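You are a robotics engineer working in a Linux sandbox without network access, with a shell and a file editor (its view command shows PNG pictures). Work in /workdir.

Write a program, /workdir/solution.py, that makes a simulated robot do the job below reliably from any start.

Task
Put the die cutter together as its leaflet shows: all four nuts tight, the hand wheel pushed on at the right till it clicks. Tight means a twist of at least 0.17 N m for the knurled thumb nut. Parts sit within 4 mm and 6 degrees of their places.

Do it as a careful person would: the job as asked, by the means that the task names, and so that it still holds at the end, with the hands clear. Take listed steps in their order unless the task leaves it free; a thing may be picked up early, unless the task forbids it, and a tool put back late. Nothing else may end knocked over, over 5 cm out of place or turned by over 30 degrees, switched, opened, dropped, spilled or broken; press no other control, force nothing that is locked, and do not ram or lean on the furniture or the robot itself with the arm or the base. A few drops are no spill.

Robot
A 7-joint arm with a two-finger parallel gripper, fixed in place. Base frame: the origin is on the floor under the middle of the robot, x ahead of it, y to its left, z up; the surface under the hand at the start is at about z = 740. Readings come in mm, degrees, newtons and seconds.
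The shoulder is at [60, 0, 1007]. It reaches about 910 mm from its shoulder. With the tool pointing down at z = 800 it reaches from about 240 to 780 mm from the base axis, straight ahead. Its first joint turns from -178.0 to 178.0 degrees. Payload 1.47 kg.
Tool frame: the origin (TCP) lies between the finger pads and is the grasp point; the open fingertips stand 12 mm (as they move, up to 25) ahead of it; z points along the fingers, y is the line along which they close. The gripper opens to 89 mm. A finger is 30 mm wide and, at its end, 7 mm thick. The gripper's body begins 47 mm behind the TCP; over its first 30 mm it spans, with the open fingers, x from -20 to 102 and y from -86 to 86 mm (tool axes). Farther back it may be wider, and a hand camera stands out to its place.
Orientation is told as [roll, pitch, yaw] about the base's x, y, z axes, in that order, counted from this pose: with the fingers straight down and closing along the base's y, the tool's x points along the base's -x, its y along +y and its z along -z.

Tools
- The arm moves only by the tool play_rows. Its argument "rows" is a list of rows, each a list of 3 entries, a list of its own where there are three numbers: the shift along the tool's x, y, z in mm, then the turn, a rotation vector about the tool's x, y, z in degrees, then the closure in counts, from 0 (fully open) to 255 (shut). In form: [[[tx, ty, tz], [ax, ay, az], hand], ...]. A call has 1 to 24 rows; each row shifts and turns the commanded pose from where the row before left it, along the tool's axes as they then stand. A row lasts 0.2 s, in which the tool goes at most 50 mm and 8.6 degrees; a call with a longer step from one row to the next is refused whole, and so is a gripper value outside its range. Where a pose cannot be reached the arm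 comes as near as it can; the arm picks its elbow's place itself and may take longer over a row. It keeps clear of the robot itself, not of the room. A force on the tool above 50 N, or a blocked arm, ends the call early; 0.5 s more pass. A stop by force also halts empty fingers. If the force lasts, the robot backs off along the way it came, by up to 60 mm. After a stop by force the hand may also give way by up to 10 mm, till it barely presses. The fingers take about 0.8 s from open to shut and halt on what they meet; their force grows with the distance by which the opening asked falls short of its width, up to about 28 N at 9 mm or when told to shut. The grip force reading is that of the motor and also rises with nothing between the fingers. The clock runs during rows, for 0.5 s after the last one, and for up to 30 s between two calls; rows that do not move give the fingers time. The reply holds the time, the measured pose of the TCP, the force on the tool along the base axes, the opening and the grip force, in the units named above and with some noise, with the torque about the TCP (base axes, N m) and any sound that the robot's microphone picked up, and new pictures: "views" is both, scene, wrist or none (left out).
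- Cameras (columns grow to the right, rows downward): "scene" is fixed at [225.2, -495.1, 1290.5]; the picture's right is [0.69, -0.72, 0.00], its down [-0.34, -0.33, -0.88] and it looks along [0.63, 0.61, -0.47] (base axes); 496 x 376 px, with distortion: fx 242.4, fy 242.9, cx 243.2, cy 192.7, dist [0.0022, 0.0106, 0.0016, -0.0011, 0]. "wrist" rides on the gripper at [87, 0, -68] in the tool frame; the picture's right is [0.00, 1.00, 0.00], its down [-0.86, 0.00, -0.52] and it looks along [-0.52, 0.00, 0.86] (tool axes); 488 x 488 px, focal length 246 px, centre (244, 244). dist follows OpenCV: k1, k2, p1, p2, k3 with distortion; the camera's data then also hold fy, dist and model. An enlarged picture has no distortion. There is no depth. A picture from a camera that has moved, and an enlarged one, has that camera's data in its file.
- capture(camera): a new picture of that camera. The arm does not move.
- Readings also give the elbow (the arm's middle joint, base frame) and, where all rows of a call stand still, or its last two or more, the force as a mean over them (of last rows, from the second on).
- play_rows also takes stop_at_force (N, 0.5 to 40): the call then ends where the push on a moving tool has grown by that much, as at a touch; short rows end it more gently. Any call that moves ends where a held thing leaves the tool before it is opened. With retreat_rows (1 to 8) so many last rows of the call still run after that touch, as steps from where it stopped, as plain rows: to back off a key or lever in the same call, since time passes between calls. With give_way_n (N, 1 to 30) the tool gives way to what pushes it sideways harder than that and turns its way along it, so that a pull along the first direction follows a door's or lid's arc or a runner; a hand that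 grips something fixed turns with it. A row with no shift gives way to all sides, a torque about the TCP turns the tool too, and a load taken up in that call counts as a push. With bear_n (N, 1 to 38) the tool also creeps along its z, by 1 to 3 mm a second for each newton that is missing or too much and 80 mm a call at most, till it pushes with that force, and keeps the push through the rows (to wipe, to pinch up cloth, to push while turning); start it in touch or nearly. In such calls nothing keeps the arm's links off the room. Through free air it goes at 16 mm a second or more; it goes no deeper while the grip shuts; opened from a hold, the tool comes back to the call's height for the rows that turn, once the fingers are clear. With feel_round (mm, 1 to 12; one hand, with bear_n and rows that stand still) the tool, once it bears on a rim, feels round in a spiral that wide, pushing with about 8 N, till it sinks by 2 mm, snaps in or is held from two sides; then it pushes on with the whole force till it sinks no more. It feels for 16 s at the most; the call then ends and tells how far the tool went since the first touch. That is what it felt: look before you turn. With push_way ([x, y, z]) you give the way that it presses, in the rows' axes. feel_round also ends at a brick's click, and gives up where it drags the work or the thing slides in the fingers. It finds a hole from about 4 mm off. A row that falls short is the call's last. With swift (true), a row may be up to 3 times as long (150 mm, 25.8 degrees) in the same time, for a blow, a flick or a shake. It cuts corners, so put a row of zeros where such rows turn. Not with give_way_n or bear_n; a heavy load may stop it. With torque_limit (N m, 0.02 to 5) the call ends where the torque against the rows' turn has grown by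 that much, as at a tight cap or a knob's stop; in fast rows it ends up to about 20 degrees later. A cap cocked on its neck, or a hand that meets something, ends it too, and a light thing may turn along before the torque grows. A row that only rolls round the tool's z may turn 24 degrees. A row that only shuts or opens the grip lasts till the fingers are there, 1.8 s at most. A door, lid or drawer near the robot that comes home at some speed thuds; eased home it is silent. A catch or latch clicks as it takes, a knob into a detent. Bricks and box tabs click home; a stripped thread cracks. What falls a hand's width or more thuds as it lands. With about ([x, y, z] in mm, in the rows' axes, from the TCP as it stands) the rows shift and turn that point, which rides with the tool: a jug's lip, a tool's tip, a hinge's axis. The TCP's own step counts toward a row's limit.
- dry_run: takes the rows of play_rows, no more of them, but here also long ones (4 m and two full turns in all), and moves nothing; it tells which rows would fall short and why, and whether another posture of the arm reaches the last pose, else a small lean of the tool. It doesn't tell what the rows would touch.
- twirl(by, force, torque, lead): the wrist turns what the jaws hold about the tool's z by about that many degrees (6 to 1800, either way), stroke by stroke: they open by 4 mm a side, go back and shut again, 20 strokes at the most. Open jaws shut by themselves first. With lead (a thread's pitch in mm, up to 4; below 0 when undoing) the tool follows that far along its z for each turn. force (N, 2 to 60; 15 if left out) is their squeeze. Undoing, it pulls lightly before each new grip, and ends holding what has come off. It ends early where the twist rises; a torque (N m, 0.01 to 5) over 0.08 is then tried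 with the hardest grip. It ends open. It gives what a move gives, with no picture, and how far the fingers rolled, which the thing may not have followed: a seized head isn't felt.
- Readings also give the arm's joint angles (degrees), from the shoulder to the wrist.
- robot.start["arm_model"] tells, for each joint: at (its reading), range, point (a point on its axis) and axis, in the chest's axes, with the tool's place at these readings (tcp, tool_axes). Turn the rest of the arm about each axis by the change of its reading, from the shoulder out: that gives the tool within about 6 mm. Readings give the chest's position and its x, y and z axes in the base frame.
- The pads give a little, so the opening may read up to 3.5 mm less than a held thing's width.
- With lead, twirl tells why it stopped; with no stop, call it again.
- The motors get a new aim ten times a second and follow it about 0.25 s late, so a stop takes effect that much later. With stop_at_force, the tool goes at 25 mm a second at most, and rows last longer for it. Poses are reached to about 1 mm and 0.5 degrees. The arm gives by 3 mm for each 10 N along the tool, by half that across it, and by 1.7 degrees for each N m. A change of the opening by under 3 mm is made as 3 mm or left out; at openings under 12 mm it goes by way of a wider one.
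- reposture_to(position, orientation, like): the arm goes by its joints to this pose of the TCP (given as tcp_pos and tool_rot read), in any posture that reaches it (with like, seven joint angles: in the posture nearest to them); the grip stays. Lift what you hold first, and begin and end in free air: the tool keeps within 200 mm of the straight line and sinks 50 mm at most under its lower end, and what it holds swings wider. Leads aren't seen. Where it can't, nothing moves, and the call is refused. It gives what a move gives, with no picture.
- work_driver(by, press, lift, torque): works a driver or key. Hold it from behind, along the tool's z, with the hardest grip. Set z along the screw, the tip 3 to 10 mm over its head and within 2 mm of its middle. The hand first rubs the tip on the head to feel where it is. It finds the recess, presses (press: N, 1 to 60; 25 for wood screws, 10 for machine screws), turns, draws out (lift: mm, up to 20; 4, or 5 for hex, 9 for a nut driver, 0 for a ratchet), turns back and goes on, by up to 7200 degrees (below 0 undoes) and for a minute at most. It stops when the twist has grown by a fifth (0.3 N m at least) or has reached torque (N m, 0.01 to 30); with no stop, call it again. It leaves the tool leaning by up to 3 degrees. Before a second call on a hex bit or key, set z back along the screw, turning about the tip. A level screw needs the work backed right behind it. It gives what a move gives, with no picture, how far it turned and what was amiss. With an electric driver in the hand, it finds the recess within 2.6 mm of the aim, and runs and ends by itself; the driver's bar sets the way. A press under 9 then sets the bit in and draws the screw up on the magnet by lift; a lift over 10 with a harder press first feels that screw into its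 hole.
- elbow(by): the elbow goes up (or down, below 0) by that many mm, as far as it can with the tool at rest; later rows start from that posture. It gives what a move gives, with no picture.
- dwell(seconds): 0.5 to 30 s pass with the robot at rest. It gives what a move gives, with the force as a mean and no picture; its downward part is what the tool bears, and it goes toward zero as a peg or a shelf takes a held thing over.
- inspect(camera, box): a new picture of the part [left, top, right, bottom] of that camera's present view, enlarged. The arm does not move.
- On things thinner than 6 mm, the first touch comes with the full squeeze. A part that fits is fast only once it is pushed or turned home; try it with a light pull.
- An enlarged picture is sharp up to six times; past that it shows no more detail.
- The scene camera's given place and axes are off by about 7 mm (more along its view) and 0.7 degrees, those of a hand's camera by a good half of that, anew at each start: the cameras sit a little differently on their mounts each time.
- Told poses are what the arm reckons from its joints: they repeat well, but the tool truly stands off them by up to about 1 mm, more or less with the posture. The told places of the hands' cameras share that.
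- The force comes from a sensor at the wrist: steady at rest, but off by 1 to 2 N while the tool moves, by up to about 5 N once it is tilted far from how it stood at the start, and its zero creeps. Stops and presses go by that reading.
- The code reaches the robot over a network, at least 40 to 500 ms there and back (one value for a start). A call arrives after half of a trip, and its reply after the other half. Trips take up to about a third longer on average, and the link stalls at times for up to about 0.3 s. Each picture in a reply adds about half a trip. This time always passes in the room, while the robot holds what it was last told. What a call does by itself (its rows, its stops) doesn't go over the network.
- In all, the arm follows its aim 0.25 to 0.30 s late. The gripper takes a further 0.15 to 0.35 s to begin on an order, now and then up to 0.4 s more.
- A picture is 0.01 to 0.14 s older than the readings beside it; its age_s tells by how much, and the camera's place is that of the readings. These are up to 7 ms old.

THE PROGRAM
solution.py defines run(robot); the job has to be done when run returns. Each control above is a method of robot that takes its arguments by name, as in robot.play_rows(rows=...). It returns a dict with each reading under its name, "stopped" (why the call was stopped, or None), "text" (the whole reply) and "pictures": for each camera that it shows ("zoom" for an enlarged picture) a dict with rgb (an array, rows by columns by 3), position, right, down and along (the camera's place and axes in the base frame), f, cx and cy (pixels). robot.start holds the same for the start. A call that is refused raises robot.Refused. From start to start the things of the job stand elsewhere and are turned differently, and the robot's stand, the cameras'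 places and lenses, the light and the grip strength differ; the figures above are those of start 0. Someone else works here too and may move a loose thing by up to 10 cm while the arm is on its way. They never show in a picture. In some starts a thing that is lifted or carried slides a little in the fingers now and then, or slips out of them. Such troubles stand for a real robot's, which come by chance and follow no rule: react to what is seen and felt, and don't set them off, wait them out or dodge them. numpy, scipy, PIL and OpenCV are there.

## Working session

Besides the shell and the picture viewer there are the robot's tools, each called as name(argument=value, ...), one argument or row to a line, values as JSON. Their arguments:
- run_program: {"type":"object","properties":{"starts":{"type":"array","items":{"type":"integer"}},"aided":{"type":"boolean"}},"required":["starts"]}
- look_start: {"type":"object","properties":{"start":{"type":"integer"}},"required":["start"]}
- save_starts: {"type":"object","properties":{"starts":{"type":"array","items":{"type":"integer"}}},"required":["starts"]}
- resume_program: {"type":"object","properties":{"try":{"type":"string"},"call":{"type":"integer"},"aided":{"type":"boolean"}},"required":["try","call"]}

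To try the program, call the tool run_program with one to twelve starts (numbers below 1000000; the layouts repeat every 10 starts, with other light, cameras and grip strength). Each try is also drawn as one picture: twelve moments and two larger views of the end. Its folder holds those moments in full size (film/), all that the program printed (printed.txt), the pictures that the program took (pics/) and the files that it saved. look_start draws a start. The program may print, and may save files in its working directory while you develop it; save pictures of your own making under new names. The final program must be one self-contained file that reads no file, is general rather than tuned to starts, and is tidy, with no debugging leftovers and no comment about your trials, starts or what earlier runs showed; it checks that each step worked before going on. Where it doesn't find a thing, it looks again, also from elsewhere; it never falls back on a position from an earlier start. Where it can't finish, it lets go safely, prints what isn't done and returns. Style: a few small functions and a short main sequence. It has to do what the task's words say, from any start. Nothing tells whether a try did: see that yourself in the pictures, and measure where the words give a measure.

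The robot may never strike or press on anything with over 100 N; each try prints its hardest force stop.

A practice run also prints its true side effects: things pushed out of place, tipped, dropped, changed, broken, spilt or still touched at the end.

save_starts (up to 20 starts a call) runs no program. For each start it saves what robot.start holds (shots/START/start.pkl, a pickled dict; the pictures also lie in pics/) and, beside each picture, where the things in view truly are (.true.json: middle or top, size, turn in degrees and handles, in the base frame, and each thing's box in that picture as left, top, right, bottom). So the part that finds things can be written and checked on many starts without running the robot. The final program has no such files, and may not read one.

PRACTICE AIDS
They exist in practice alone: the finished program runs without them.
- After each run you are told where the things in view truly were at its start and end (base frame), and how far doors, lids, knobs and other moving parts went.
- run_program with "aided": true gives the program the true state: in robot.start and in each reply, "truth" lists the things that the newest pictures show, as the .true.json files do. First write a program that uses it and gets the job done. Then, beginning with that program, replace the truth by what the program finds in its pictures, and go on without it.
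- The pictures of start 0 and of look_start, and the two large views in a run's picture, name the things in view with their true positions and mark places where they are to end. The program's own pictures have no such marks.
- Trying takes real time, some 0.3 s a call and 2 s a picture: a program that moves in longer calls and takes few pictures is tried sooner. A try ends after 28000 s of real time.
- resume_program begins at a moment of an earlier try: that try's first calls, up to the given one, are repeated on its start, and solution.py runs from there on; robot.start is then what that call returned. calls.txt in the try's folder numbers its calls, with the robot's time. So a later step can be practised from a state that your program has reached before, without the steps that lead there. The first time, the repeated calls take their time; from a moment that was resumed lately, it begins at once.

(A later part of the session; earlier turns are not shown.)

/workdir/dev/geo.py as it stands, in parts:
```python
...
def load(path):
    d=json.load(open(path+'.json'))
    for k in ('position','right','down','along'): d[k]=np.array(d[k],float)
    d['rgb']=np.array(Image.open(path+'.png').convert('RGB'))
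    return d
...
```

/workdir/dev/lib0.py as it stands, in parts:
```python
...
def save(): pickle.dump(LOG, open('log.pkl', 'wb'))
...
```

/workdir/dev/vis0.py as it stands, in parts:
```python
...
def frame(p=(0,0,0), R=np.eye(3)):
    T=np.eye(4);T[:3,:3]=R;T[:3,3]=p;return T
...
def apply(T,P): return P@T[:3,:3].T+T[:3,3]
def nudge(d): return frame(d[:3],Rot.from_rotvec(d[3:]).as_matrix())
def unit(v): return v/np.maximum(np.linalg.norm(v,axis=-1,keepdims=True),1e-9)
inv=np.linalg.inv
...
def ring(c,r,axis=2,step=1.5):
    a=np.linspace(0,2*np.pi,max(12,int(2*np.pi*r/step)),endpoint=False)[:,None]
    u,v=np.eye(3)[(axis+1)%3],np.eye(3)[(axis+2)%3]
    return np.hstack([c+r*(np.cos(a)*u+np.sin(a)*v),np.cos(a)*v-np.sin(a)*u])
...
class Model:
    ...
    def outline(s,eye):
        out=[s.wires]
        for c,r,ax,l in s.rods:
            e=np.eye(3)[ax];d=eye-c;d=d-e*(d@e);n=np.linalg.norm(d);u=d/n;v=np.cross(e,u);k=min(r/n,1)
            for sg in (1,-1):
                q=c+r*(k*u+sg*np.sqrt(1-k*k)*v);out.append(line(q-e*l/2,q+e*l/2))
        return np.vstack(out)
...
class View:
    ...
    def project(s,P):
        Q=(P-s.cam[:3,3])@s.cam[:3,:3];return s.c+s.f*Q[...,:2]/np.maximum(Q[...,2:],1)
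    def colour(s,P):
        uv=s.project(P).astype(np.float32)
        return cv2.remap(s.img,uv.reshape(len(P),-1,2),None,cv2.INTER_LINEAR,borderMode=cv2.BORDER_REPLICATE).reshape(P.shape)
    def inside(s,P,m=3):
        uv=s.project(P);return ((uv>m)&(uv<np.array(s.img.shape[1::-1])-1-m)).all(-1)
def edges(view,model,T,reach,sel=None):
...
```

```bash
cd /workdir && cat dev/cal0.py && cat dev/cal1.py && cat dev/logm.py && cat dev/mont.py && tail -60 solution.py
```

```text
import sys,pickle;sys.path.insert(0,'dev')
from vis0 import *
from PIL import Image
np.set_printoptions(precision=2,suppress=True,linewidth=160)
L=pickle.load(open('runs/005_start0/log.pkl','rb'))
names=['L','W','H','x0','x1','w','h','sx','sy','top','r','rt']
def base(q):
    L_,W,H,x0,x1,w,h,sx,sy,top,r,rt=q
    boxes=[((-L_/2,-W/2,0),(L_/2,W/2,H)),((x0,-w/2,H),(x1,w/2,h)),((-x1,-w/2,H),(-x0,w/2,h))]
    wires=[]
    def ln(a,b,n):
        a,b=np.array(a,float),np.array(b,float);s=(np.arange(n)+1)[:,None]/(n+1)
        return np.hstack([a+(b-a)*s,np.tile(unit(b-a),(n,1))])
    for lo,hi in boxes:
        c=[(lo[0],lo[1]),(hi[0],lo[1]),(hi[0],hi[1]),(lo[0],hi[1])]
        for i in range(4):
            wires.append(ln((*c[i],hi[2]),(*c[i-1],hi[2]),20))
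    rods=[((a*sx,b*sy,top-2-40),r,2,80) for a in(1,-1) for b in (1,-1)]
    wires+=[ring((a*sx,b*sy,top),rt,step=5) for a in(1,-1) for b in (1,-1)]
    return Model(boxes,rods,wires)
q=np.array([150,130,12,38,72,60,66.5,27,41,123.5,3,2.0]);T=frame((565,31,740));M=np.eye(4)
V=[View(l['pic']) for l in L[:9]]
for it,reach in enumerate([8,8,6,5,4,3,3,2,2,1.5,1.5,1,1,1,1]):
    A=[];b=[];w=[];m=base(q)
    for v in V:
        v.cam=v.told@M;P,N,off,st,idx,px=edges(v,m,T,reach)
        e=apply(inv(T),v.cam[:3,3]);W0=m.outline(e)[idx,:3]
        Jq=np.column_stack([(((base(q+d*.01).outline(e)[idx,:3]-W0)/.01@T[:3,:3].T)*N).sum(1) for d in np.eye(len(q))])
        Jo=np.hstack([N,np.cross(P-T[:3,3],N)])[:,[0,1,2,5]]
        Jc=-np.hstack([N@v.cam[:3,:3],np.cross(P-v.cam[:3,3],N)@v.cam[:3,:3]])
        A.append(np.hstack([Jo,Jc,Jq]));b.append(off);w.append(st/(1+(off/(reach/2.5))**2))
    A,b,w=np.vstack(A),np.concatenate(b),np.concatenate(w)
    reg=np.r_[0,0,1e6,0,[.01]*6,[1e6 if it<7 else 1]*len(q)];
    if it>=7: reg[2]=1e-3; reg[10+6]=1e6
    d=np.linalg.solve(A.T@(A*w[:,None])+np.diag(reg),A.T@(w*b))
    T=frame(T[:3,3]+d[:3],Rot.from_rotvec([0,0,d[3]]).as_matrix()@T[:3,:3]);M=M@nudge(d[4:10]);q=q+d[10:]
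    print(reach,np.median(np.abs(b)).round(3),T[:3,3],np.degrees(np.arctan2(T[1,0],T[0,0])).round(2),M[:3,3],Rot.from_matrix(M[:3,:3]).as_rotvec(degrees=True))
print(dict(zip(names,q.round(2).tolist())))
m=base(q)
for v in V: v.cam=v.told@M
for v in V:
    Tv=T.copy()
    for reach in (1.5,1,1):
        P,N,off,st,idx,px=edges(v,m,Tv,reach);w=st/(1+(off/(reach/2.5))**2)
        d=np.linalg.solve(N.T@(N*w[:,None]),N.T@(w*off));Tv[:3,3]+=d
    print(Tv[:3,3]-T[:3,3])
pickle.dump((M,T),open('tmp/cal0.pkl','wb'))
Image.fromarray(np.vstack([np.hstack([draw(V[i],m,T,1.6) for i in r]) for r in ((0,3),(5,8))])).save('tmp/m.png')
import sys,pickle;sys.path.insert(0,'dev')
from vis0 import *
import vis0
from PIL import Image
np.set_printoptions(precision=2,suppress=True,linewidth=160)
L=pickle.load(open('runs/005_start0/log.pkl','rb'))
M,Tb=pickle.load(open('tmp/cal0.pkl','rb'))
def ln(a,b,n=12):
    a,b=np.array(a,float),np.array(b,float);s=(np.arange(n)+1)[:,None]/(n+1)
    return np.hstack([a+(b-a)*s,np.tile(unit(b-a),(n,1))])
vis0.line=lambda a,b:ln(a,b,20)
def rg(c,r,ax=2,n=30): return ring(np.array(c,float),r,ax,2*np.pi*r/(n+.5))
def block(q):
    l,w,h,s,r=q
    return Model([((-l/2,-w/2,-h/2),(l/2,w/2,h/2))],[],[box_wires((-l/2,-w/2,-h/2),(l/2,w/2,h/2)),rg((s,0,h/2),r),rg((-s,0,h/2),r)])
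def roller(q):
    R,l,r,a,b=q
    return Model([],[((0,0,0),R,1,l),((0,(a-b)/2,0),r,1,a+b)],[rg((0,l/2,0),R-.5,1),rg((0,-l/2,0),R-.5,1),rg((0,a,0),r-.5,1),rg((0,-b,0),r-.5,1)])
def nut(q):
    R,h,r,Rt=q
    return Model([],[((0,0,7-h/2-.5),R,2,h-1)],[rg((0,0,7),r),rg((0,0,7),Rt),rg((0,0,7-h),R)])
def wheel(q):
    R,t,r,ri,hr=q
    return Model([],[((0,0,0),R,1,t)],[rg((0,t/2,0),R-.4,1,60),rg((0,-t/2,0),R-.4,1,60),rg((0,t/2,0),r,1),rg((0,-t/2,0),ri,1,50)])
def plate(q):
    l,w,h=q
    return Model([((-l/2,-w/2,-h/2),(l/2,w/2,h/2))],[],[box_wires((-l/2,-w/2,-h/2),(l/2,w/2,h/2))])
out=[]
def go(name,f,q,T,idx,lock=()):
    q=np.array(q,float);V=[View(L[i]['pic'],M) for i in idx]
    for it,reach in enumerate([4,3,3,2,2,2,1.5,1.5,1.5,1,1,1,1]):
        A=[];b=[];w=[];m=f(q)
        for v in V:
            P,N,off,st,ix,px=edges(v,m,T,reach)
            e=apply(inv(T),v.cam[:3,3]);W0=m.outline(e)[ix,:3]
            Jq=np.column_stack([(((f(q+d*.01).outline(e)[ix,:3]-W0)/.01@T[:3,:3].T)*N).sum(1) for d in np.eye(len(q))])
            A.append(np.hstack([N,np.cross(P-T[:3,3],N),Jq]));b.append(off);w.append(st/(1+(off/(reach/2.5))**2))
        A,b,w=np.vstack(A),np.concatenate(b),np.concatenate(w)
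        reg=np.r_[.01,.01,.01,30,30,30,[1e6 if it<2 or k in lock else .1 for k in range(len(q))]]
        d=np.linalg.solve(A.T@(A*w[:,None])+np.diag(reg),A.T@(w*b))
        T=frame(T[:3,3]+d[:3],Rot.from_rotvec(d[3:6]).as_matrix()@T[:3,:3]);q=q+d[6:]
    print(name,q,T[:3,3],Rot.from_matrix(T[:3,:3]).as_euler('xyz',degrees=True),np.median(np.abs(b)).round(2))
    out.extend(draw(v,f(q),T,1) for v in V)
go('short',block,[76,14,37,27,3.8],frame((391,95,758))@turn('z',-34+90),[9,10,11])
go('cap',block,[76,14,12,27,3.8],frame((342,358,746))@turn('z',-148+90),[12,13])
go('tall',block,[76,14,46,27,3.8],frame((707,-41,763))@turn('z',-48+90),[22,23])
go('nut',nut,[11,10,4,10],frame((398,3,747)),[14,15])
go('wheel',wheel,[27,16,5.5,22,4],frame((595,-174,775))@turn('z',-1)@turn('x',4),[16,17,18])
go('drive',roller,[14,64,4.5,48,64],frame((667,-172,762))@turn('z',-1),[19,20])
go('steel',roller,[14,64,4.5,49,49],frame((732,-174,762))@turn('z',-1),[20,21])
go('plate',plate,[140,58,6],frame((701,204,759))@turn('z',1),[24],lock=(0,))
while len(out)%4: out.append(out[0]*0)
Image.fromarray(np.vstack([np.hstack(out[i:i+4]) for i in range(0,len(out),4)])).resize((1600,len(out)*100),Image.LANCZOS).save('tmp/m.png')
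import sys,pickle,numpy as np
from PIL import Image, ImageDraw
def logm(L,idx,out,cols=3,size=488):
    rows=(len(idx)+cols-1)//cols
    M=Image.new('RGB',(size*cols,size*rows))
    for k,i in enumerate(idx):
        im=Image.fromarray(L[i]['pic']['rgb']);im=im.resize((size,int(size*im.height/im.width)),Image.LANCZOS)
        ImageDraw.Draw(im).text((3,3),f"{i} {L[i]['tag']}",fill=(255,0,255));M.paste(im,(k%cols*size,k//cols*size))
    M.save(out)
if __name__=='__main__':
    L=pickle.load(open(sys.argv[1],'rb'));print(len(L))
    logm(L,[i for i in eval(sys.argv[2]) if i<len(L)],'tmp/m.png',int(sys.argv[3]) if len(sys.argv)>3 else 3,int(sys.argv[4]) if len(sys.argv)>4 else 488)
import sys, numpy as np
from PIL import Image, ImageDraw
def mont(files, out, cols=3, rot=0, size=None, label=True):
    ims=[Image.open(f).convert('RGB').rotate(rot) for f in files]
    if size: ims=[i.resize((size,int(size*i.height/i.width)),Image.LANCZOS) for i in ims]
    w=max(i.width for i in ims);h=max(i.height for i in ims)
    rows=(len(ims)+cols-1)//cols
    M=Image.new('RGB',(w*cols,h*rows))
    for k,i in enumerate(ims):
        if label: ImageDraw.Draw(i).text((3,3),files[k].split('/')[-1],fill=(255,0,255))
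        M.paste(i,(k%cols*w,k//cols*h))
    M.save(out)
if __name__=='__main__':
    out=sys.argv[1];cols=int(sys.argv[2]);rot=int(sys.argv[3]);size=int(sys.argv[4])
    mont(sys.argv[5:],out,cols,rot,size or None)
        print('go', p.round(1), rpy_of(R).round(1), '->', s.last['tcp_pos'], s.last['tool_rot'], s.last['stopped'], s.last['joint angles'], s.last['t'])
        if not s.last['stopped'] and np.linalg.norm(p - s.last['tcp_pos']) > 8: raise RuntimeError('short')
        return s.last
def proj(pic, P):
    d = np.array(P, float) - pic['position']
    z = d @ pic['along']
    return np.array([pic['cx'] + pic['f'] * (d @ pic['right']) / z, pic['cy'] + pic['f'] * (d @ pic['down']) / z]), z
CAM_P = np.array([87., 0, -68]); CAM_R = np.array([[0, 1, 0], [-0.8547, 0, -0.5192], [-0.5192, 0, 0.8547]]).T
def wrist_cam(r):
    R = rot_of(r['tool_rot']); C = R @ CAM_R
    return dict(position=np.array(r['tcp_pos']) + R @ CAM_P, right=C[:, 0], down=C[:, 1], along=C[:, 2], f=245.8, cx=244, cy=244)
LOG = []
def zoom(a, P, mm, tag='', camera='wrist'):
    pic = wrist_cam(a.last) if camera == 'wrist' else a.r.start['pictures']['scene']
    c, z = proj(pic, P); h = min(244, max(30, pic['f'] * mm / z / 2))
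    H, W = (488, 488) if camera == 'wrist' else (376, 496)
    c = np.clip(c, h, [W - h, H - h])
    r = a.r.inspect(camera=camera, box=[float(c[0]-h), float(c[1]-h), float(c[0]+h), float(c[1]+h)])
    LOG.append(dict(tag=tag, pic=r['pictures']['zoom'], last={k: v for k, v in a.last.items() if k != 'pictures'}, truth=r.get('truth'), keys=list(r.keys())))
    return r
def save(): pickle.dump(LOG, open('log.pkl', 'wb'))
def aim(a, P, yaw, dist, tilt=0, off=20):
    """camera at dist from P, which lies off degrees from the tool's z"""
    R = Rot.from_euler('z', yaw, degrees=True).as_matrix() @ R0 @ Rot.from_euler('y', -tilt, degrees=True).as_matrix()
    d = R @ np.array([-np.sin(np.radians(off)), 0, np.cos(np.radians(off))])
    return a.go(np.array(P) - d * dist - R @ CAM_P, R)
def home(a, p=(500, 0, 1000), yaw=180):
    a.last = a.r.reposture_to(position=list(p), orientation=[0, 0, yaw], like=[0, 0, 0, 110, 0, 70, 180 - yaw])
    a.p = np.array(p, float); a.R = rot_of([0, 0, yaw]); print(a.last['text'])
def sync(a):
    a.p = np.array(a.last['tcp_pos']); a.R = rot_of(a.last['tool_rot'])
def grip(a, h, n=1):
    a.hand = h
    a.last = a.r.play_rows(rows=[[[0,0,0],[0,0,0],h]]*n, views='none')
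    print('grip', h, a.last['width'], a.last['grasp_force'], a.last['t']); return a.last
def run(robot):
    a = Arm(robot)
    home(a, (420, -200, 1000), 60)
    pics = []
    for r, azs, side in ((380, np.arange(-50, 61, 22), 90), (640, np.arange(63, -36, -14), 270)):
        for az in azs:
            p = [60 + r * np.cos(np.radians(az)), r * np.sin(np.radians(az)), 950]
            rep = a.go(p, rot_of([0, 0, az + side]), views='wrist'); pic = rep['pictures']['wrist']; pics.append(pic)
            LOG.append(dict(tag='survey', pic=pic, truth=rep.get('truth'), last={k: v for k, v in rep.items() if k != 'pictures'}))
    ref = np.median(np.vstack([p['rgb'][:280:4, ::4].reshape(-1, 3) for p in pics]), 0)
    X, Y = np.meshgrid(np.arange(300, 800, 4.), np.arange(-300, 400, 4.), indexing='ij')
    G = np.stack([X, Y, 0 * X + 770], -1); S = 0 * X; N = 0 * X
    for p in pics:
        d = G - p['position']; z = d @ p['along']
        u = (p['cx'] + p['f'] * (d @ p['right']) / z).astype(np.float32); v = (p['cy'] + p['f'] * (d @ p['down']) / z).astype(np.float32)
        c = cv2.remap((p['rgb'] / ref).astype(np.float32), u, v, cv2.INTER_LINEAR) + .05
        ok = (z > 0) & (u > 0) & (u < 487) & (v > 0) & (v < 280)
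        S += ok * (c[..., 1] / c[..., 0] > 1.25); N += ok
    sc = cv2.GaussianBlur(S / np.maximum(N, 1), (0, 0), 11); i = np.unravel_index(sc.argmax(), sc.shape)
    B = np.array([X[i], Y[i], 800]); print('BASE', B)
    for yaw, tilt in ((270, 0), (270, 25), (180, 0), (180, -20), (90, 0), (90, 25)):
        aim(a, B, yaw, 250, tilt); a.last = robot.play_rows(rows=[[[0,0,0],[0,0,0],0]], views='none'); zoom(a, B, 230, 'base')
    a.go([B[0] - 20, B[1], 1000], rot_of([0, -20, 40]), views='wrist')
    LOG.append(dict(tag='leaflet', pic=a.last['pictures']['wrist'], last={k: v for k, v in a.last.items() if k != 'pictures'}))
    save()
```

View /workdir/start0/pics/000_scene.png

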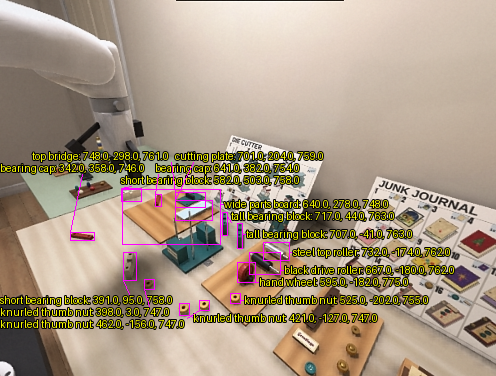

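View /workdir/start0/pics/000_wrist.png

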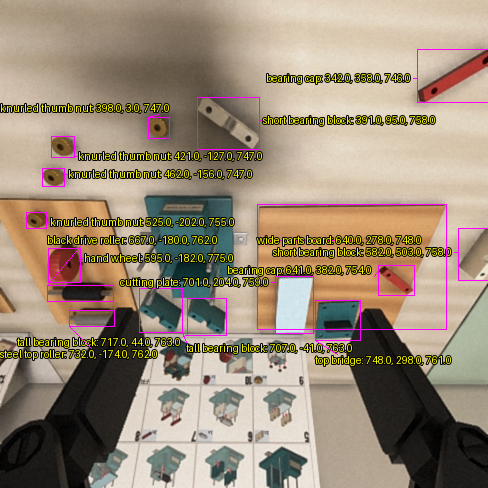

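```bash
cd /workdir && python dev/logm.py runs/008_start2/log.pkl "range(20)" 5 380 && python - <<'E'
import pickle,json,glob
for s in range(10):
    seen={}
    for f in glob.glob(f'shots/{s}/pics/*.true.json'):
        d=json.load(open(f))
        if s==0 and not seen: print(type(d), str(d)[:600])
        items=d if isinstance(d,list) else d.get('things',d)
        for t in items:
            seen[(t['name'],tuple(t.get('centre',t.get('top',[]))))]=t
    print('L',s)
    for k,t in sorted(seen.items()):
        print('  ',t['name'][:14],k[1],t.get('yaw'),t.get('tilt'))
E
```

```text
21
<class 'dict'> {'time_s': 0.0, 'things': [{'name': 'tall bearing block', 'centre': [717.0, 44.0, 763.0], 'size': [14.0, 76.0, 46.0], 'yaw': 137.0, 'tilt': 0, 'foot_top_z': [740.0, 786.0], 'box': [187, 298, 226, 335]}, {'name': 'tall bearing block', 'centre': [707.0, -41.0, 763.0], 'size': [14.0, 76.0, 46.0], 'yaw': -48.0, 'tilt': 0, 'foot_top_z': [740.0, 786.0], 'box': [139, 288, 182, 332]}, {'name': 'short bearing block', 'centre': [582.0, 503.0, 758.0], 'size': [14.0, 76.0, 37.0], 'yaw': 83.0, 'tilt': 0, 'foot_top_z': [740.0, 777.0], 'box': [458, 228, 488, 280]}, {'name': 'short bearing block', 'centre': [
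L 0
   bearing cap (342.0, 358.0, 746.0) -148.0 0
   bearing cap (641.0, 382.0, 754.0) 143.0 0
   black drive ro (667.0, -180.0, 762.0) -1.0 90
   cutting plate (701.0, 204.0, 759.0) -89.0 0
   hand wheel (595.0, -182.0, 775.0) -73.0 86
   knurled thumb  (398.0, 3.0, 747.0) -134.0 0
   knurled thumb  (421.0, -127.0, 747.0) -94.0 0
   knurled thumb  (462.0, -156.0, 747.0) -12.0 0
   knurled thumb  (525.0, -202.0, 755.0) 89.0 0
   short bearing  (391.0, 95.0, 758.0) -34.0 0
   short bearing  (582.0, 503.0, 758.0) 83.0 0
   steel top roll (732.0, -174.0, 762.0) -1.0 90
   tall bearing b (707.0, -41.0, 763.0) -48.0 0
   tall bearing b (717.0, 44.0, 763.0) 137.0 0
   top bridge (748.0, 298.0, 761.0) -175.0 0
   wide parts boa (640.0, 278.0, 748.0) -89.0 0
L 1
   bearing cap (669.0, 397.0, 752.0) 30.0 10
   bearing cap (766.0, 39.0, 746.0) 144.0 0
   black drive ro (720.0, -219.0, 762.0) -6.0 90
   cutting plate (735.0, 170.0, 759.0) -90.0 0
   hand wheel (648.0, -214.0, 775.0) -79.0 86
   knurled thumb  (442.0, -232.0, 747.0) 128.0 0
   knurled thumb  (454.0, -310.0, 747.0) -55.0 0
   knurled thumb  (492.0, -33.0, 747.0) 43.0 0
   knurled thumb  (552.0, -286.0, 755.0) 152.0 0
   short bearing  (571.0, 298.0, 766.0) 37.0 0
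   short bearing  (775.0, -53.0, 758.0) -158.0 0
   steel top roll (785.0, -219.0, 762.0) -6.0 90
   tall bearing b (371.0, 166.0, 763.0) 120.0 0
   tall bearing b (405.0, -161.0, 763.0) -78.0 0
   top bridge (828.0, 307.0, 760.0) -21.0 6
L 2
   bearing cap (464.0, 119.0, 746.0) -48.0 0
   bearing cap (739.0, 94.0, 746.0) -170.0 0
   black drive ro (709.0, -123.0, 762.0) 0.0 90
   cutting plate (729.0, 270.0, 759.0) -90.0 0
   hand wheel (637.0, -125.0, 775.0) -72.0 86
   knurled thumb  (447.0, -200.0, 747.0) -172.0 0
   knurled thumb  (483.0, -137.0, 747.0) 165.0 0
   knurled thumb  (529.0, -250.0, 747.0) -1.0 0
   knurled thumb  (545.0, -21.0, 747.0) 147.0 0
   short bearing  (613.0, 529.0, 758.0) -94.0 0
   short bearing  (630.0, 185.0, 751.0) -90.0 100
   snap button (568.0, -370.0, 752.0) 90.0 0
   steel top roll (774.0, -115.0, 762.0) 0.0 90
   tall bearing b (487.0, -2.0, 763.0) 15.0 0
   tall bearing b (650.0, -9.0, 753.0) -84.0 73
   top bridge (780.0, 379.0, 761.0) -147.0 0
L 3
   bearing cap (661.0, 373.0, 754.0) 106.0 0
   bearing cap (701.0, 188.0, 751.0) -159.0 8
   black drive ro (717.0, -168.0, 762.0) -8.0 90
   cutting plate (735.0, 270.0, 759.0) -90.0 0
   hand wheel (645.0, -160.0, 775.0) -81.0 86
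   knurled thumb  (413.0, -101.0, 747.0) 106.0 0
   knurled thumb  (545.0, -240.0, 750.0) 4.0 39
   knurled thumb  (566.0, -131.0, 755.0) 137.0 0
   knurled thumb  (586.0, -87.0, 755.0) 82.0 0
   short bearing  (461.0, 481.0, 758.0) 3.0 0
   short bearing  (547.0, 364.0, 766.0) 112.0 0
   steel top roll (782.0, -170.0, 762.0) -8.0 90
   tall bearing b (436.0, -32.0, 763.0) 100.0 0
   tall bearing b (478.0, 161.0, 763.0) 103.0 0
   top bridge (815.0, 367.0, 761.0) -14.0 7
L 4
   bearing cap (524.0, 182.0, 754.0) 33.0 0
   bearing cap (674.0, 329.0, 754.0) 9.0 0
   black drive ro (674.0, -295.0, 762.0) -2.0 90
   cutting plate (701.0, 119.0, 759.0) -89.0 0
   hand wheel (602.0, -295.0, 775.0) -74.0 86
   knurled thumb  (404.0, -227.0, 747.0) -25.0 0
   knurled thumb  (460.0, -257.0, 747.0) -146.0 0
   knurled thumb  (503.0, -178.0, 747.0) 148.0 0
   knurled thumb  (506.0, -327.0, 755.0) 59.0 0
   short bearing  (517.0, 403.0, 758.0) 32.0 0
   short bearing  (746.0, -101.0, 758.0) 9.0 0
   steel top roll (739.0, -290.0, 762.0) -2.0 90
   tall bearing b (652.0, -148.0, 763.0) -64.0 0
   tall bearing b (664.0, 236.0, 771.0) 43.0 0
   top bridge (769.0, 294.0, 761.0) 58.0 0
   wide parts boa (640.0, 193.0, 748.0) -89.0 0
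L 5
   bearing cap (501.0, 367.0, 754.0) 113.0 0
   bearing cap (603.0, 328.0, 754.0) -167.0 0
   black drive ro (674.0, -243.0, 762.0) 1.0 90
   cutting plate (677.0, 168.0, 759.0) -93.0 0
   hand wheel (602.0, -247.0, 775.0) -71.0 86
   knurled thumb  (314.0, -202.0, 747.0) -5.0 0
   knurled thumb  (383.0, -224.0, 747.0) 61.0 0
   knurled thumb  (516.0, -214.0, 755.0) 5.0 0
   knurled thumb  (544.0, -287.0, 755.0) 149.0 0
   short bearing  (344.0, 120.0, 758.0) 177.0 0
   short bearing  (411.0, 58.0, 758.0) -71.0 0
   snap button (518.0, -470.0, 752.0) 90.0 0
   steel top roll (739.0, -234.0, 762.0) 1.0 90
   tall bearing b (560.0, 256.0, 771.0) -97.0 0
   tall bearing b (663.0, 80.0, 747.0) -93.0 90
   top bridge (698.0, 280.0, 761.0) 28.0 0
L 6
   bearing cap (459.0, 381.0, 746.0) -107.0 0
   bearing cap (464.0, 611.0, 746.0) 136.0 0
   black drive ro (677.0, -78.0, 762.0) -2.0 90
   cutting plate (700.0, 321.0, 759.0) -89.0 0
   hand wheel (605.0, -78.0, 775.0) -74.0 86
   knurled thumb  (399.0, 71.0, 747.0) -76.0 0
   knurled thumb  (407.0, -18.0, 747.0) 20.0 0
   knurled thumb  (451.0, -166.0, 747.0) -15.0 0
   knurled thumb  (563.0, -2.0, 755.0) 105.0 0
   short bearing  (369.0, 414.0, 758.0) 50.0 0
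   short bearing  (382.0, 283.0, 758.0) -93.0 0
   steel top roll (742.0, -73.0, 762.0) -2.0 90
   tall bearing b (683.0, 73.0, 763.0) 135.0 0
   tall bearing b (693.0, 184.0, 763.0) 53.0 0
   top bridge (679.0, 514.0, 761.0) -77.0 0
L 7
   bearing cap (490.0, 140.0, 746.0) 145.0 0
   bearing cap (602.0, 362.0, 754.0) -71.0 0
   black drive ro (704.0, -268.0, 762.0) 0.0 90
   cream round be (487.0, 631.0, 757.0) -90.0 0
   cutting plate (752.0, 178.0, 759.0) -87.0 0
   hand wheel (633.0, -270.0, 775.0) -73.0 86
   knurled thumb  (363.0, -131.0, 747.0) 128.0 0
   knurled thumb  (424.0, -166.0, 747.0) 138.0 0
   knurled thumb  (495.0, -29.0, 747.0) 94.0 0
   knurled thumb  (508.0, -287.0, 747.0) -71.0 0
   short bearing  (384.0, 304.0, 758.0) -28.0 0
   short bearing  (769.0, -12.0, 758.0) -80.0 0
   steel top roll (770.0, -261.0, 762.0) 0.0 90
   tall bearing b (409.0, 130.0, 763.0) -56.0 0
   tall bearing b (493.0, -133.0, 763.0) 56.0 0
   top bridge (812.0, 324.0, 761.0) -144.0 0
L 8
   bearing cap (604.0, 505.0, 746.0) 67.0 0
   bearing cap (726.0, 449.0, 754.0) 143.0 0
   black drive ro (659.0, -172.0, 762.0) 0.0 90
   cutting plate (695.0, 244.0, 759.0) -88.0 0
   hand wheel (587.0, -175.0, 775.0) -72.0 86
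   knurled thumb  (376.0, -104.0, 747.0) -90.0 0
   knurled thumb  (441.0, -218.0, 747.0) -148.0 0
   knurled thumb  (463.0, 21.0, 747.0) 90.0 0
   knurled thumb  (502.0, -102.0, 755.0) -82.0 0
   narrow parts b (625.0, -175.0, 745.0) -90.0 0
   short bearing  (514.0, 353.0, 766.0) -164.0 0
   short bearing  (666.0, 106.0, 758.0) 159.0 0
   steel top roll (724.0, -165.0, 762.0) 0.0 90
   tall bearing b (445.0, 262.0, 763.0) -161.0 0
   tall bearing b (745.0, 25.0, 763.0) -10.0 0
   top bridge (784.0, 347.0, 759.0) -87.0 8
L 9
   bearing cap (651.0, 424.0, 754.0) -172.0 0
   bearing cap (749.0, 372.0, 754.0) 138.0 0
   black drive ro (673.0, -124.0, 762.0) -1.0 90
   cutting plate (684.0, 267.0, 759.0) -90.0 0
   hand wheel (601.0, -126.0, 775.0) -73.0 86
   knurled thumb  (362.0, 4.0, 747.0) 79.0 0
   knurled thumb  (448.0, -129.0, 747.0) -24.0 0
   knurled thumb  (465.0, -83.0, 747.0) 120.0 0
   knurled thumb  (532.0, -103.0, 755.0) 89.0 0
   narrow parts b (638.0, -126.0, 745.0) -91.0 0
   short bearing  (445.0, 179.0, 758.0) 11.0 0
   short bearing  (619.0, 182.0, 764.0) -22.0 8
   steel top roll (738.0, -118.0, 762.0) -1.0 90
   tall bearing b (680.0, 23.0, 763.0) 175.0 0
   tall bearing b (706.0, 149.0, 763.0) 83.0 0
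   top bridge (605.0, 548.0, 753.0) -56.0 0
```

View /workdir/tmp/m.png

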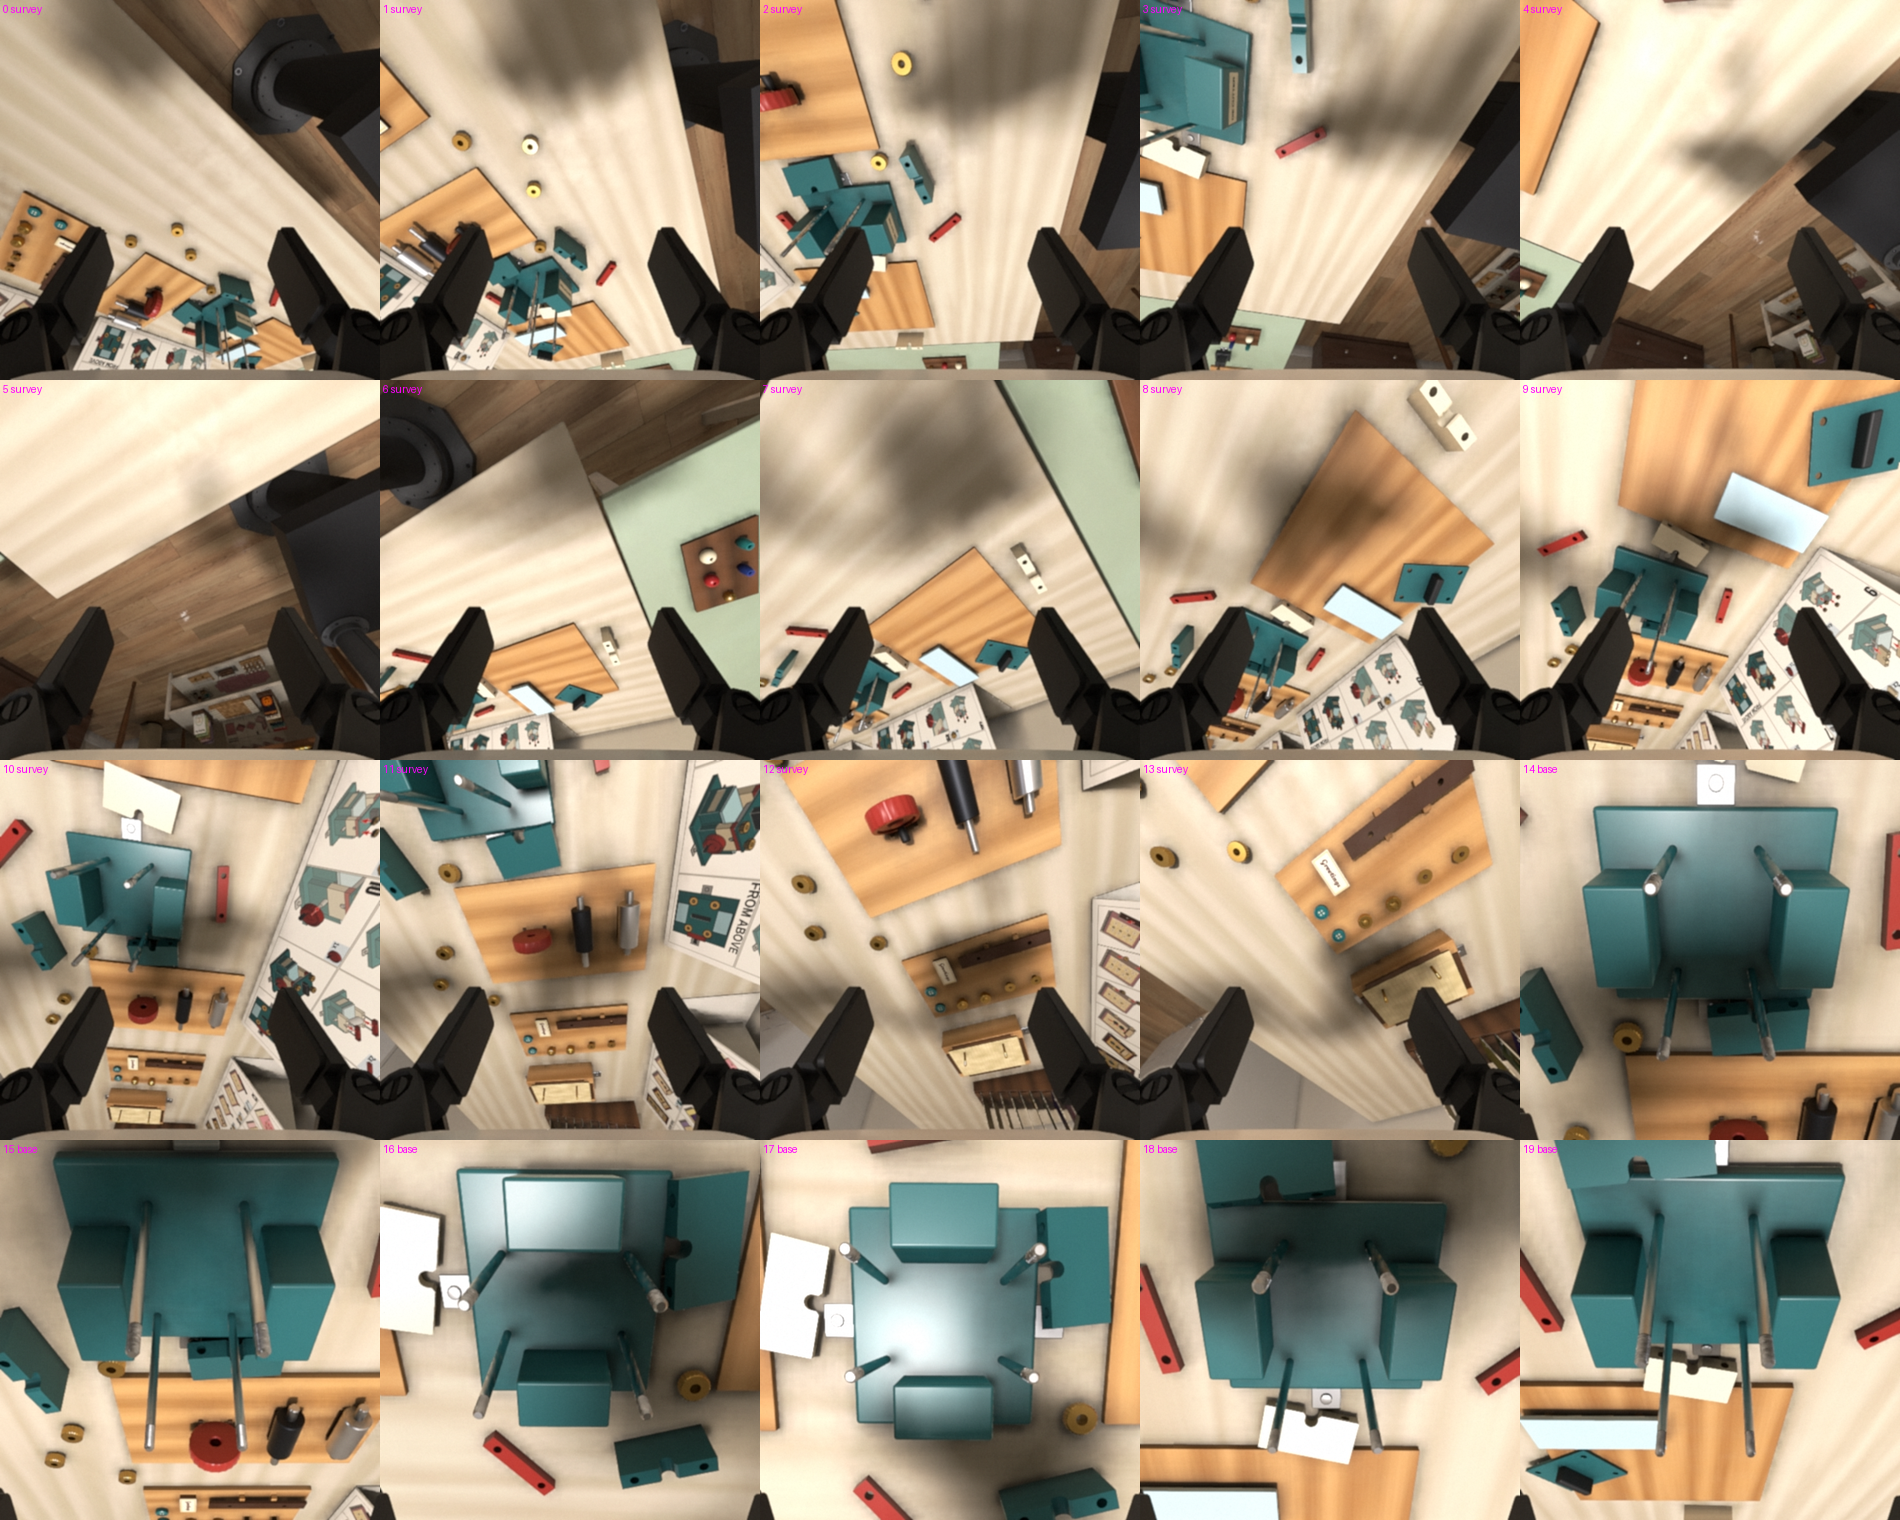

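```bash
cd /workdir && cat > dev/cal2.py <<'E'
import sys,pickle;sys.path.insert(0,'dev')
from vis0 import *
from PIL import Image
np.set_printoptions(precision=2,suppress=True,linewidth=170)
names=['L','W','H','x0','x1','w','h','sx','sy','top','r','rt','rh']
def ln(a,b,n):
    a,b=np.array(a,float),np.array(b,float);s=(np.arange(n)+1)[:,None]/(n+1)
    return np.hstack([a+(b-a)*s,np.tile(unit(b-a),(n,1))])
import vis0
vis0.line=lambda a,b:ln(a,b,20)
def base(q):
    L_,W,H,x0,x1,w,h,sx,sy,top,r,rt,rh=q
    boxes=[((-L_/2,-W/2,0),(L_/2,W/2,H)),((x0,-w/2,H),(x1,w/2,h)),((-x1,-w/2,H),(-x0,w/2,h))]
    wires=[]
    for lo,hi in boxes:
        c=[(lo[0],lo[1]),(hi[0],lo[1]),(hi[0],hi[1]),(lo[0],hi[1])]
        for i in range(4):
            wires.append(ln((*c[i],hi[2]),(*c[i-1],hi[2]),20))
    rods=[((a*sx,b*sy,top-2-30),r,2,60) for a in(1,-1) for b in (1,-1)]
    wires+=[ring((a*sx,b*sy,top),rt,step=2*np.pi*rt/12.5) for a in(1,-1) for b in (1,-1)]
    return Model(boxes,rods,wires)
B={0:(565,31),1:(609,-20),2:(609,76),3:(609,80),4:(565,-68),5:(565,-20),6:(561,132),7:(609,-20),8:(565,32),9:(565,84)}
S=[0,1,2,3,4,5,6,7,8,9,11,17]
q=np.array([150,130,12,38,72,60,66.5,27,41,123.5,3,2.0,0])
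V={s:[View(l['pic']) for l in pickle.load(open(f'runs/008_start{s}/log.pkl','rb'))[14:20]] for s in S}
T={s:frame((*B[s%10],740)) for s in S};M={s:np.eye(4) for s in S}
nq=len(q)
for it,reach in enumerate([12,10,8,8,6,5,4,3,3,2,2,1.5,1.5,1,1,1,1,1]):
    m=base(q);free=it>=9;ms=[base(q+d*.01) for d in np.eye(nq)] if free else []
    n=10*len(S)+nq;H=np.zeros((n,n));g=np.zeros(n);res=[]
    for k,s in enumerate(S):
        for v in V[s]:
            v.cam=v.told@M[s];P,N,off,st,idx,px=edges(v,m,T[s],reach)
            e=apply(inv(T[s]),v.cam[:3,3]);W0=m.outline(e)[idx,:3]
            Jq=np.column_stack([(((mm.outline(e)[idx,:3]-W0)/.01@T[s][:3,:3].T)*N).sum(1) for mm in ms]) if free else np.zeros((len(P),nq))
            Jo=np.hstack([N,np.cross(P-T[s][:3,3],N)])[:,[0,1,2,5]]
            Jc=-np.hstack([N@v.cam[:3,:3],np.cross(P-v.cam[:3,3],N)@v.cam[:3,:3]])
            A=np.hstack([Jo,Jc,Jq]);w=st/(1+(off/(reach/2.5))**2);ix=np.r_[10*k:10*k+10,n-nq:n]
            H[np.ix_(ix,ix)]+=A.T@(A*w[:,None]);g[ix]+=A.T@(w*off);res.append(off)
    reg=np.r_[np.tile([0,0,1e6,0]+[.01]*6,len(S)),np.ones(nq)]
    reg[-nq+6]=1e7
    d=np.linalg.solve(H+np.diag(reg),g)
    for k,s in enumerate(S):
        e=d[10*k:10*k+10];T[s]=frame(T[s][:3,3]+e[:3],Rot.from_rotvec([0,0,e[3]]).as_matrix()@T[s][:3,:3]);M[s]=M[s]@nudge(e[4:10])
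    q=q+d[-nq:]
    print(reach,np.median(np.abs(np.concatenate(res))).round(3),q if free else '')
m=base(q)
for s in S:
    out=[]
    for v in V[s]:
        v.cam=v.told@M[s];Tv=T[s].copy()
        for reach in (1.5,1,1):
            P,N,off,st,idx,px=edges(v,m,Tv,reach);w=st/(1+(off/(reach/2.5))**2)
            d=np.linalg.solve(N.T@(N*w[:,None]),N.T@(w*off));Tv[:3,3]+=d
        out.append(Tv[:3,3]-T[s][:3,3])
    print(s,T[s][:3,3],np.degrees(np.arctan2(T[s][1,0],T[s][0,0])).round(2),M[s][:3,3],Rot.from_matrix(M[s][:3,:3]).as_rotvec(degrees=True),'view sd',np.std(out,0),V[s][0].f)
pickle.dump((M,T,q),open('tmp/cal2.pkl','wb'))
E
python dev/cal2.py
```

```text
12 2.656 
10 1.623 
8 1.026 
8 0.706 
6 0.555 
5 0.481 
4 0.438 
3 0.401 
3 0.395 
2 0.364 [152.08 131.96  10.72  39.13  73.16  60.66  66.5   27.65  42.02 124.53   2.92   2.12   0.  ]
2 0.274 [154.33 133.9    9.69  40.01  74.24  61.39  66.5   28.14  42.75 125.41   2.92   2.17   0.  ]
1.5 0.261 [156.   135.35   8.85  40.54  74.98  61.95  66.5   28.44  43.21 126.02   2.95   2.17   0.  ]
1.5 0.259 [157.6  136.75   8.03  41.01  75.66  62.47  66.5   28.71  43.63 126.59   2.97   2.18   0.  ]
1 0.254 [158.61 137.64   7.45  41.27  76.09  62.79  66.5   28.86  43.86 126.98   3.01   2.16   0.  ]
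1 0.249 [159.53 138.44   7.    41.51  76.49  63.1   66.5   29.01  44.09 127.34   3.03   2.16   0.  ]
1 0.247 [160.36 139.15   6.64  41.75  76.87  63.39  66.5   29.15  44.3  127.67   3.05   2.16   0.  ]
1 0.246 [161.1  139.79   6.34  41.96  77.22  63.66  66.5   29.28  44.49 127.96   3.07   2.16   0.  ]
1 0.248 [161.78 140.37   6.08  42.17  77.54  63.91  66.5   29.4   44.67 128.23   3.08   2.16   0.  ]
0 [564.53  30.62 740.  ] -0.04 [ -1.43  -2.12 -12.84] [-0.35 -0.22  0.06] view sd [0.19 0.3  0.2 ] 522.0
1 [614.22 -20.26 740.  ] 0.02 [ -7.     1.74 -20.91] [-0.35 -0.73  0.31] view sd [0.12 0.13 0.22] 520.9
2 [614.82  80.82 740.  ] 0.08 [ -0.98   6.2  -14.02] [-0.11  0.22 -0.3 ] view sd [0.19 0.14 0.25] 522.0
3 [616.06  79.37 740.  ] 0.12 [  1.77   4.95 -21.22] [ 0.09  0.29 -0.36] view sd [0.08 0.2  0.35] 521.3
4 [565.09 -69.5  740.  ] 0.1 [ -2.28   5.33 -13.83] [0.29 0.14 0.06] view sd [0.1  0.13 0.12] 521.1
5 [563.85 -19.82 740.  ] -0.13 [  3.06   5.35 -30.96] [-0.02  0.02 -0.17] view sd [0.16 0.12 0.22] 521.8
6 [565.31 130.08 740.  ] -0.06 [  1.79  -0.73 -17.39] [-0.33  0.02 -0.14] view sd [0.19 0.19 0.24] 521.8
7 [616.01 -20.2  740.  ] 0.07 [ -0.03   0.73 -18.42] [ 0.03 -0.08 -0.37] view sd [0.13 0.12 0.15] 522.0
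8 [563.69  29.81 740.  ] -0.01 [ -0.69   1.18 -26.9 ] [-0.4   0.56 -0.12] view sd [0.11 0.12 0.22] 521.8
9 [564.7   80.57 740.  ] -0.03 [  0.45   4.4  -21.71] [-0.12 -0.1  -0.18] view sd [0.22 0.25 0.26] 521.3
11 [614.8  -21.11 740.  ] -2.05 [ 10.89  -0.51 -21.5 ] [-0.45 -1.2   1.94] view sd [0.24 0.27 0.25] 520.9
17 [617.08 -20.33 740.  ] -0.03 [  1.07   5.94 -21.2 ] [-0.06 -0.13 -0.58] view sd [0.11 0.16 0.34] 520.0
```

```bash
cd /workdir && python - <<'E'
s=open('dev/cal2.py').read()
s=s.replace("[14:20]]","[:20]]").replace("nq=len(q)","""nq=len(q)
for s_ in S:
    for v in V[s_][:14]:
        def ins(P,m=3,v=v):
            uv=v.project(P);return ((uv>m)&(uv<484)).all(-1)&((uv[:,1]<280)|((np.abs(uv[:,0]-244)<90)&(uv[:,1]<440)))
        v.inside=ins
    V[s_]=[v for v in V[s_][:14] if v.inside(np.array([[*B[s_%10],800.]]))[0] and np.linalg.norm(v.cam[:3,3]-[*B[s_%10],800.])<380]+V[s_][14:]
    print(len(V[s_]),end=' ')
""")
s=s.replace("[12,10,8,8,6,5,4,3,3,2,2,1.5,1.5,1,1,1,1,1]","[12,10,8,8,6,5,4,3,3,2,2,2,2,1.5,1.5,1.5,1.5,1.5,1,1,1,1,1]")
open('dev/cal2.py','w').write(s)
E
python dev/cal2.py
```

```text
10 9 9 9 10 9 10 9 10 8 9 9 12 2.555 
10 1.556 
8 0.963 
8 0.727 
6 0.573 
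5 0.517 
4 0.482 
3 0.439 
3 0.434 
2 0.4 [149.47 129.52  11.4   38.36  71.67  59.43  66.5   27.07  41.1  123.51   2.84   2.08   0.  ]
2 0.31 [149.3  129.42  11.12  38.54  71.54  59.16  66.5   27.1   41.12 123.48   2.78   2.09   0.  ]
2 0.303 [149.27 129.42  10.98  38.64  71.47  59.01  66.5   27.12  41.13 123.46   2.76   2.1    0.  ]
2 0.304 [149.29 129.43  10.89  38.69  71.45  58.92  66.5   27.12  41.13 123.45   2.75   2.09   0.  ]
1.5 0.298 [149.32 129.48  10.79  38.71  71.46  58.92  66.5   27.12  41.14 123.46   2.76   2.07   0.  ]
1.5 0.295 [149.37 129.53  10.72  38.72  71.46  58.91  66.5   27.12  41.14 123.46   2.77   2.06   0.  ]
1.5 0.293 [149.41 129.57  10.67  38.73  71.47  58.91  66.5   27.12  41.14 123.47   2.77   2.06   0.  ]
1.5 0.292 [149.44 129.59  10.63  38.74  71.47  58.9   66.5   27.12  41.14 123.48   2.77   2.05   0.  ]
1.5 0.292 [149.47 129.61  10.6   38.74  71.47  58.9   66.5   27.12  41.15 123.48   2.77   2.05   0.  ]
1 0.286 [149.49 129.62  10.58  38.73  71.49  58.92  66.5   27.13  41.16 123.5    2.79   2.03   0.  ]
1 0.282 [149.51 129.64  10.57  38.73  71.51  58.95  66.5   27.13  41.16 123.52   2.8    2.01   0.  ]
1 0.279 [149.53 129.65  10.56  38.72  71.52  58.97  66.5   27.13  41.17 123.53   2.8    2.     0.  ]
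1 0.278 [149.54 129.67  10.55  38.72  71.53  58.98  66.5   27.13  41.17 123.54   2.81   2.     0.  ]
1 0.278 [149.56 129.67  10.54  38.72  71.53  58.99  66.5   27.13  41.17 123.55   2.81   2.     0.  ]
0 [564.78  30.79 740.  ] 0.21 [-1.57 -5.15  6.64] [-0.29 -0.13 -0.14] view sd [0.24 0.24 0.31] 245.8
1 [614.02 -20.19 740.  ] 0.08 [-6.41 -1.73 -0.86] [-0.32 -0.74  0.29] view sd [0.16 0.15 0.27] 245.8
2 [614.59  80.69 740.  ] 0.0 [-0.66  2.29  5.48] [-0.11  0.14 -0.25] view sd [0.18 0.31 0.45] 245.8
3 [615.76  79.48 740.  ] -0.04 [ 1.99  0.96 -1.22] [ 0.05  0.17 -0.27] view sd [0.15 0.24 0.4 ] 245.8
4 [565.31 -69.33 740.  ] 0.05 [-1.6   1.79  5.78] [0.36 0.02 0.08] view sd [0.39 0.37 0.53] 245.8
5 [564.17 -19.77 740.  ] -0.07 [  3.14   1.78 -10.2 ] [ 0.04 -0.04 -0.2 ] view sd [0.21 0.32 0.25] 245.8
6 [565.14 130.39 740.  ] -0.01 [ 1.54 -3.6   2.51] [-0.22  0.05 -0.18] view sd [0.25 0.2  0.26] 245.8
7 [615.75 -20.03 740.  ] 0.14 [-0.21 -2.54  1.46] [ 0.07 -0.04 -0.4 ] view sd [0.33 0.28 0.36] 245.8
8 [564.01  30.07 740.  ] 0.1 [-0.72 -1.84 -6.35] [-0.28  0.59 -0.2 ] view sd [0.3  0.24 0.33] 245.8
9 [564.85  81.18 740.  ] -0.15 [ 0.98  0.88 -1.68] [-0.07 -0.26 -0.09] view sd [0.18 0.28 0.28] 245.8
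11 [614.26 -20.74 740.  ] 0.02 [ 6.15 -3.22 -1.25] [-0.25  0.03  0.16] view sd [0.63 0.38 0.77] 245.8
17 [616.7  -20.06 740.  ] 0.12 [ 0.74  2.75 -0.83] [ 0.1  -0.05 -0.68] view sd [0.11 0.2  0.46] 245.8
```

```bash
cd /workdir && cat > dev/ortho.py <<'E'
import sys,pickle,warnings;sys.path.insert(0,'dev');warnings.simplefilter('ignore')
from vis0 import *
from PIL import Image
M,T,q=pickle.load(open('tmp/cal2.pkl','rb'))
out=[]
for s in eval(sys.argv[1]):
    L=pickle.load(open(f'runs/008_start{s}/log.pkl','rb'))
    if s==1: print(L[0]['pic'].keys())
    V=[View(l['pic'],M[s]) for l in L[:14]]
    ref=np.median(np.vstack([v.rgb[:280:4,::4].reshape(-1,3) for v in V[7:12]]),0)
    X,Y=np.meshgrid(np.arange(950,250,-1.5),np.arange(700,-450,-1.5),indexing='ij');G=np.stack([X,Y,0*X+float(sys.argv[2])],-1)
    C=[]
    for v in V:
        uv=v.project(G);ok=((uv>1)&(uv<486)).all(-1)&((uv[...,1]<280)|((np.abs(uv[...,0]-244)<90)&(uv[...,1]<440)))
        d=v.cam[:3,3]-G;ok&=np.linalg.norm(d[...,:2],axis=-1)<1.1*d[...,2]
        C.append(np.where(ok[...,None],v.colour(G),np.nan))
    out.append(np.nan_to_num(np.nanmedian(C,0)).astype(np.uint8))
Image.fromarray(np.vstack([np.hstack(out[i:i+2]) for i in range(0,len(out),2)])).save('tmp/m.png')
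E
python dev/ortho.py "[1,3,5,6,8,9]" 760
```

```text
dict_keys(['position', 'right', 'down', 'along', 'f', 'cx', 'cy', 'age_s', 'rgb'])
```

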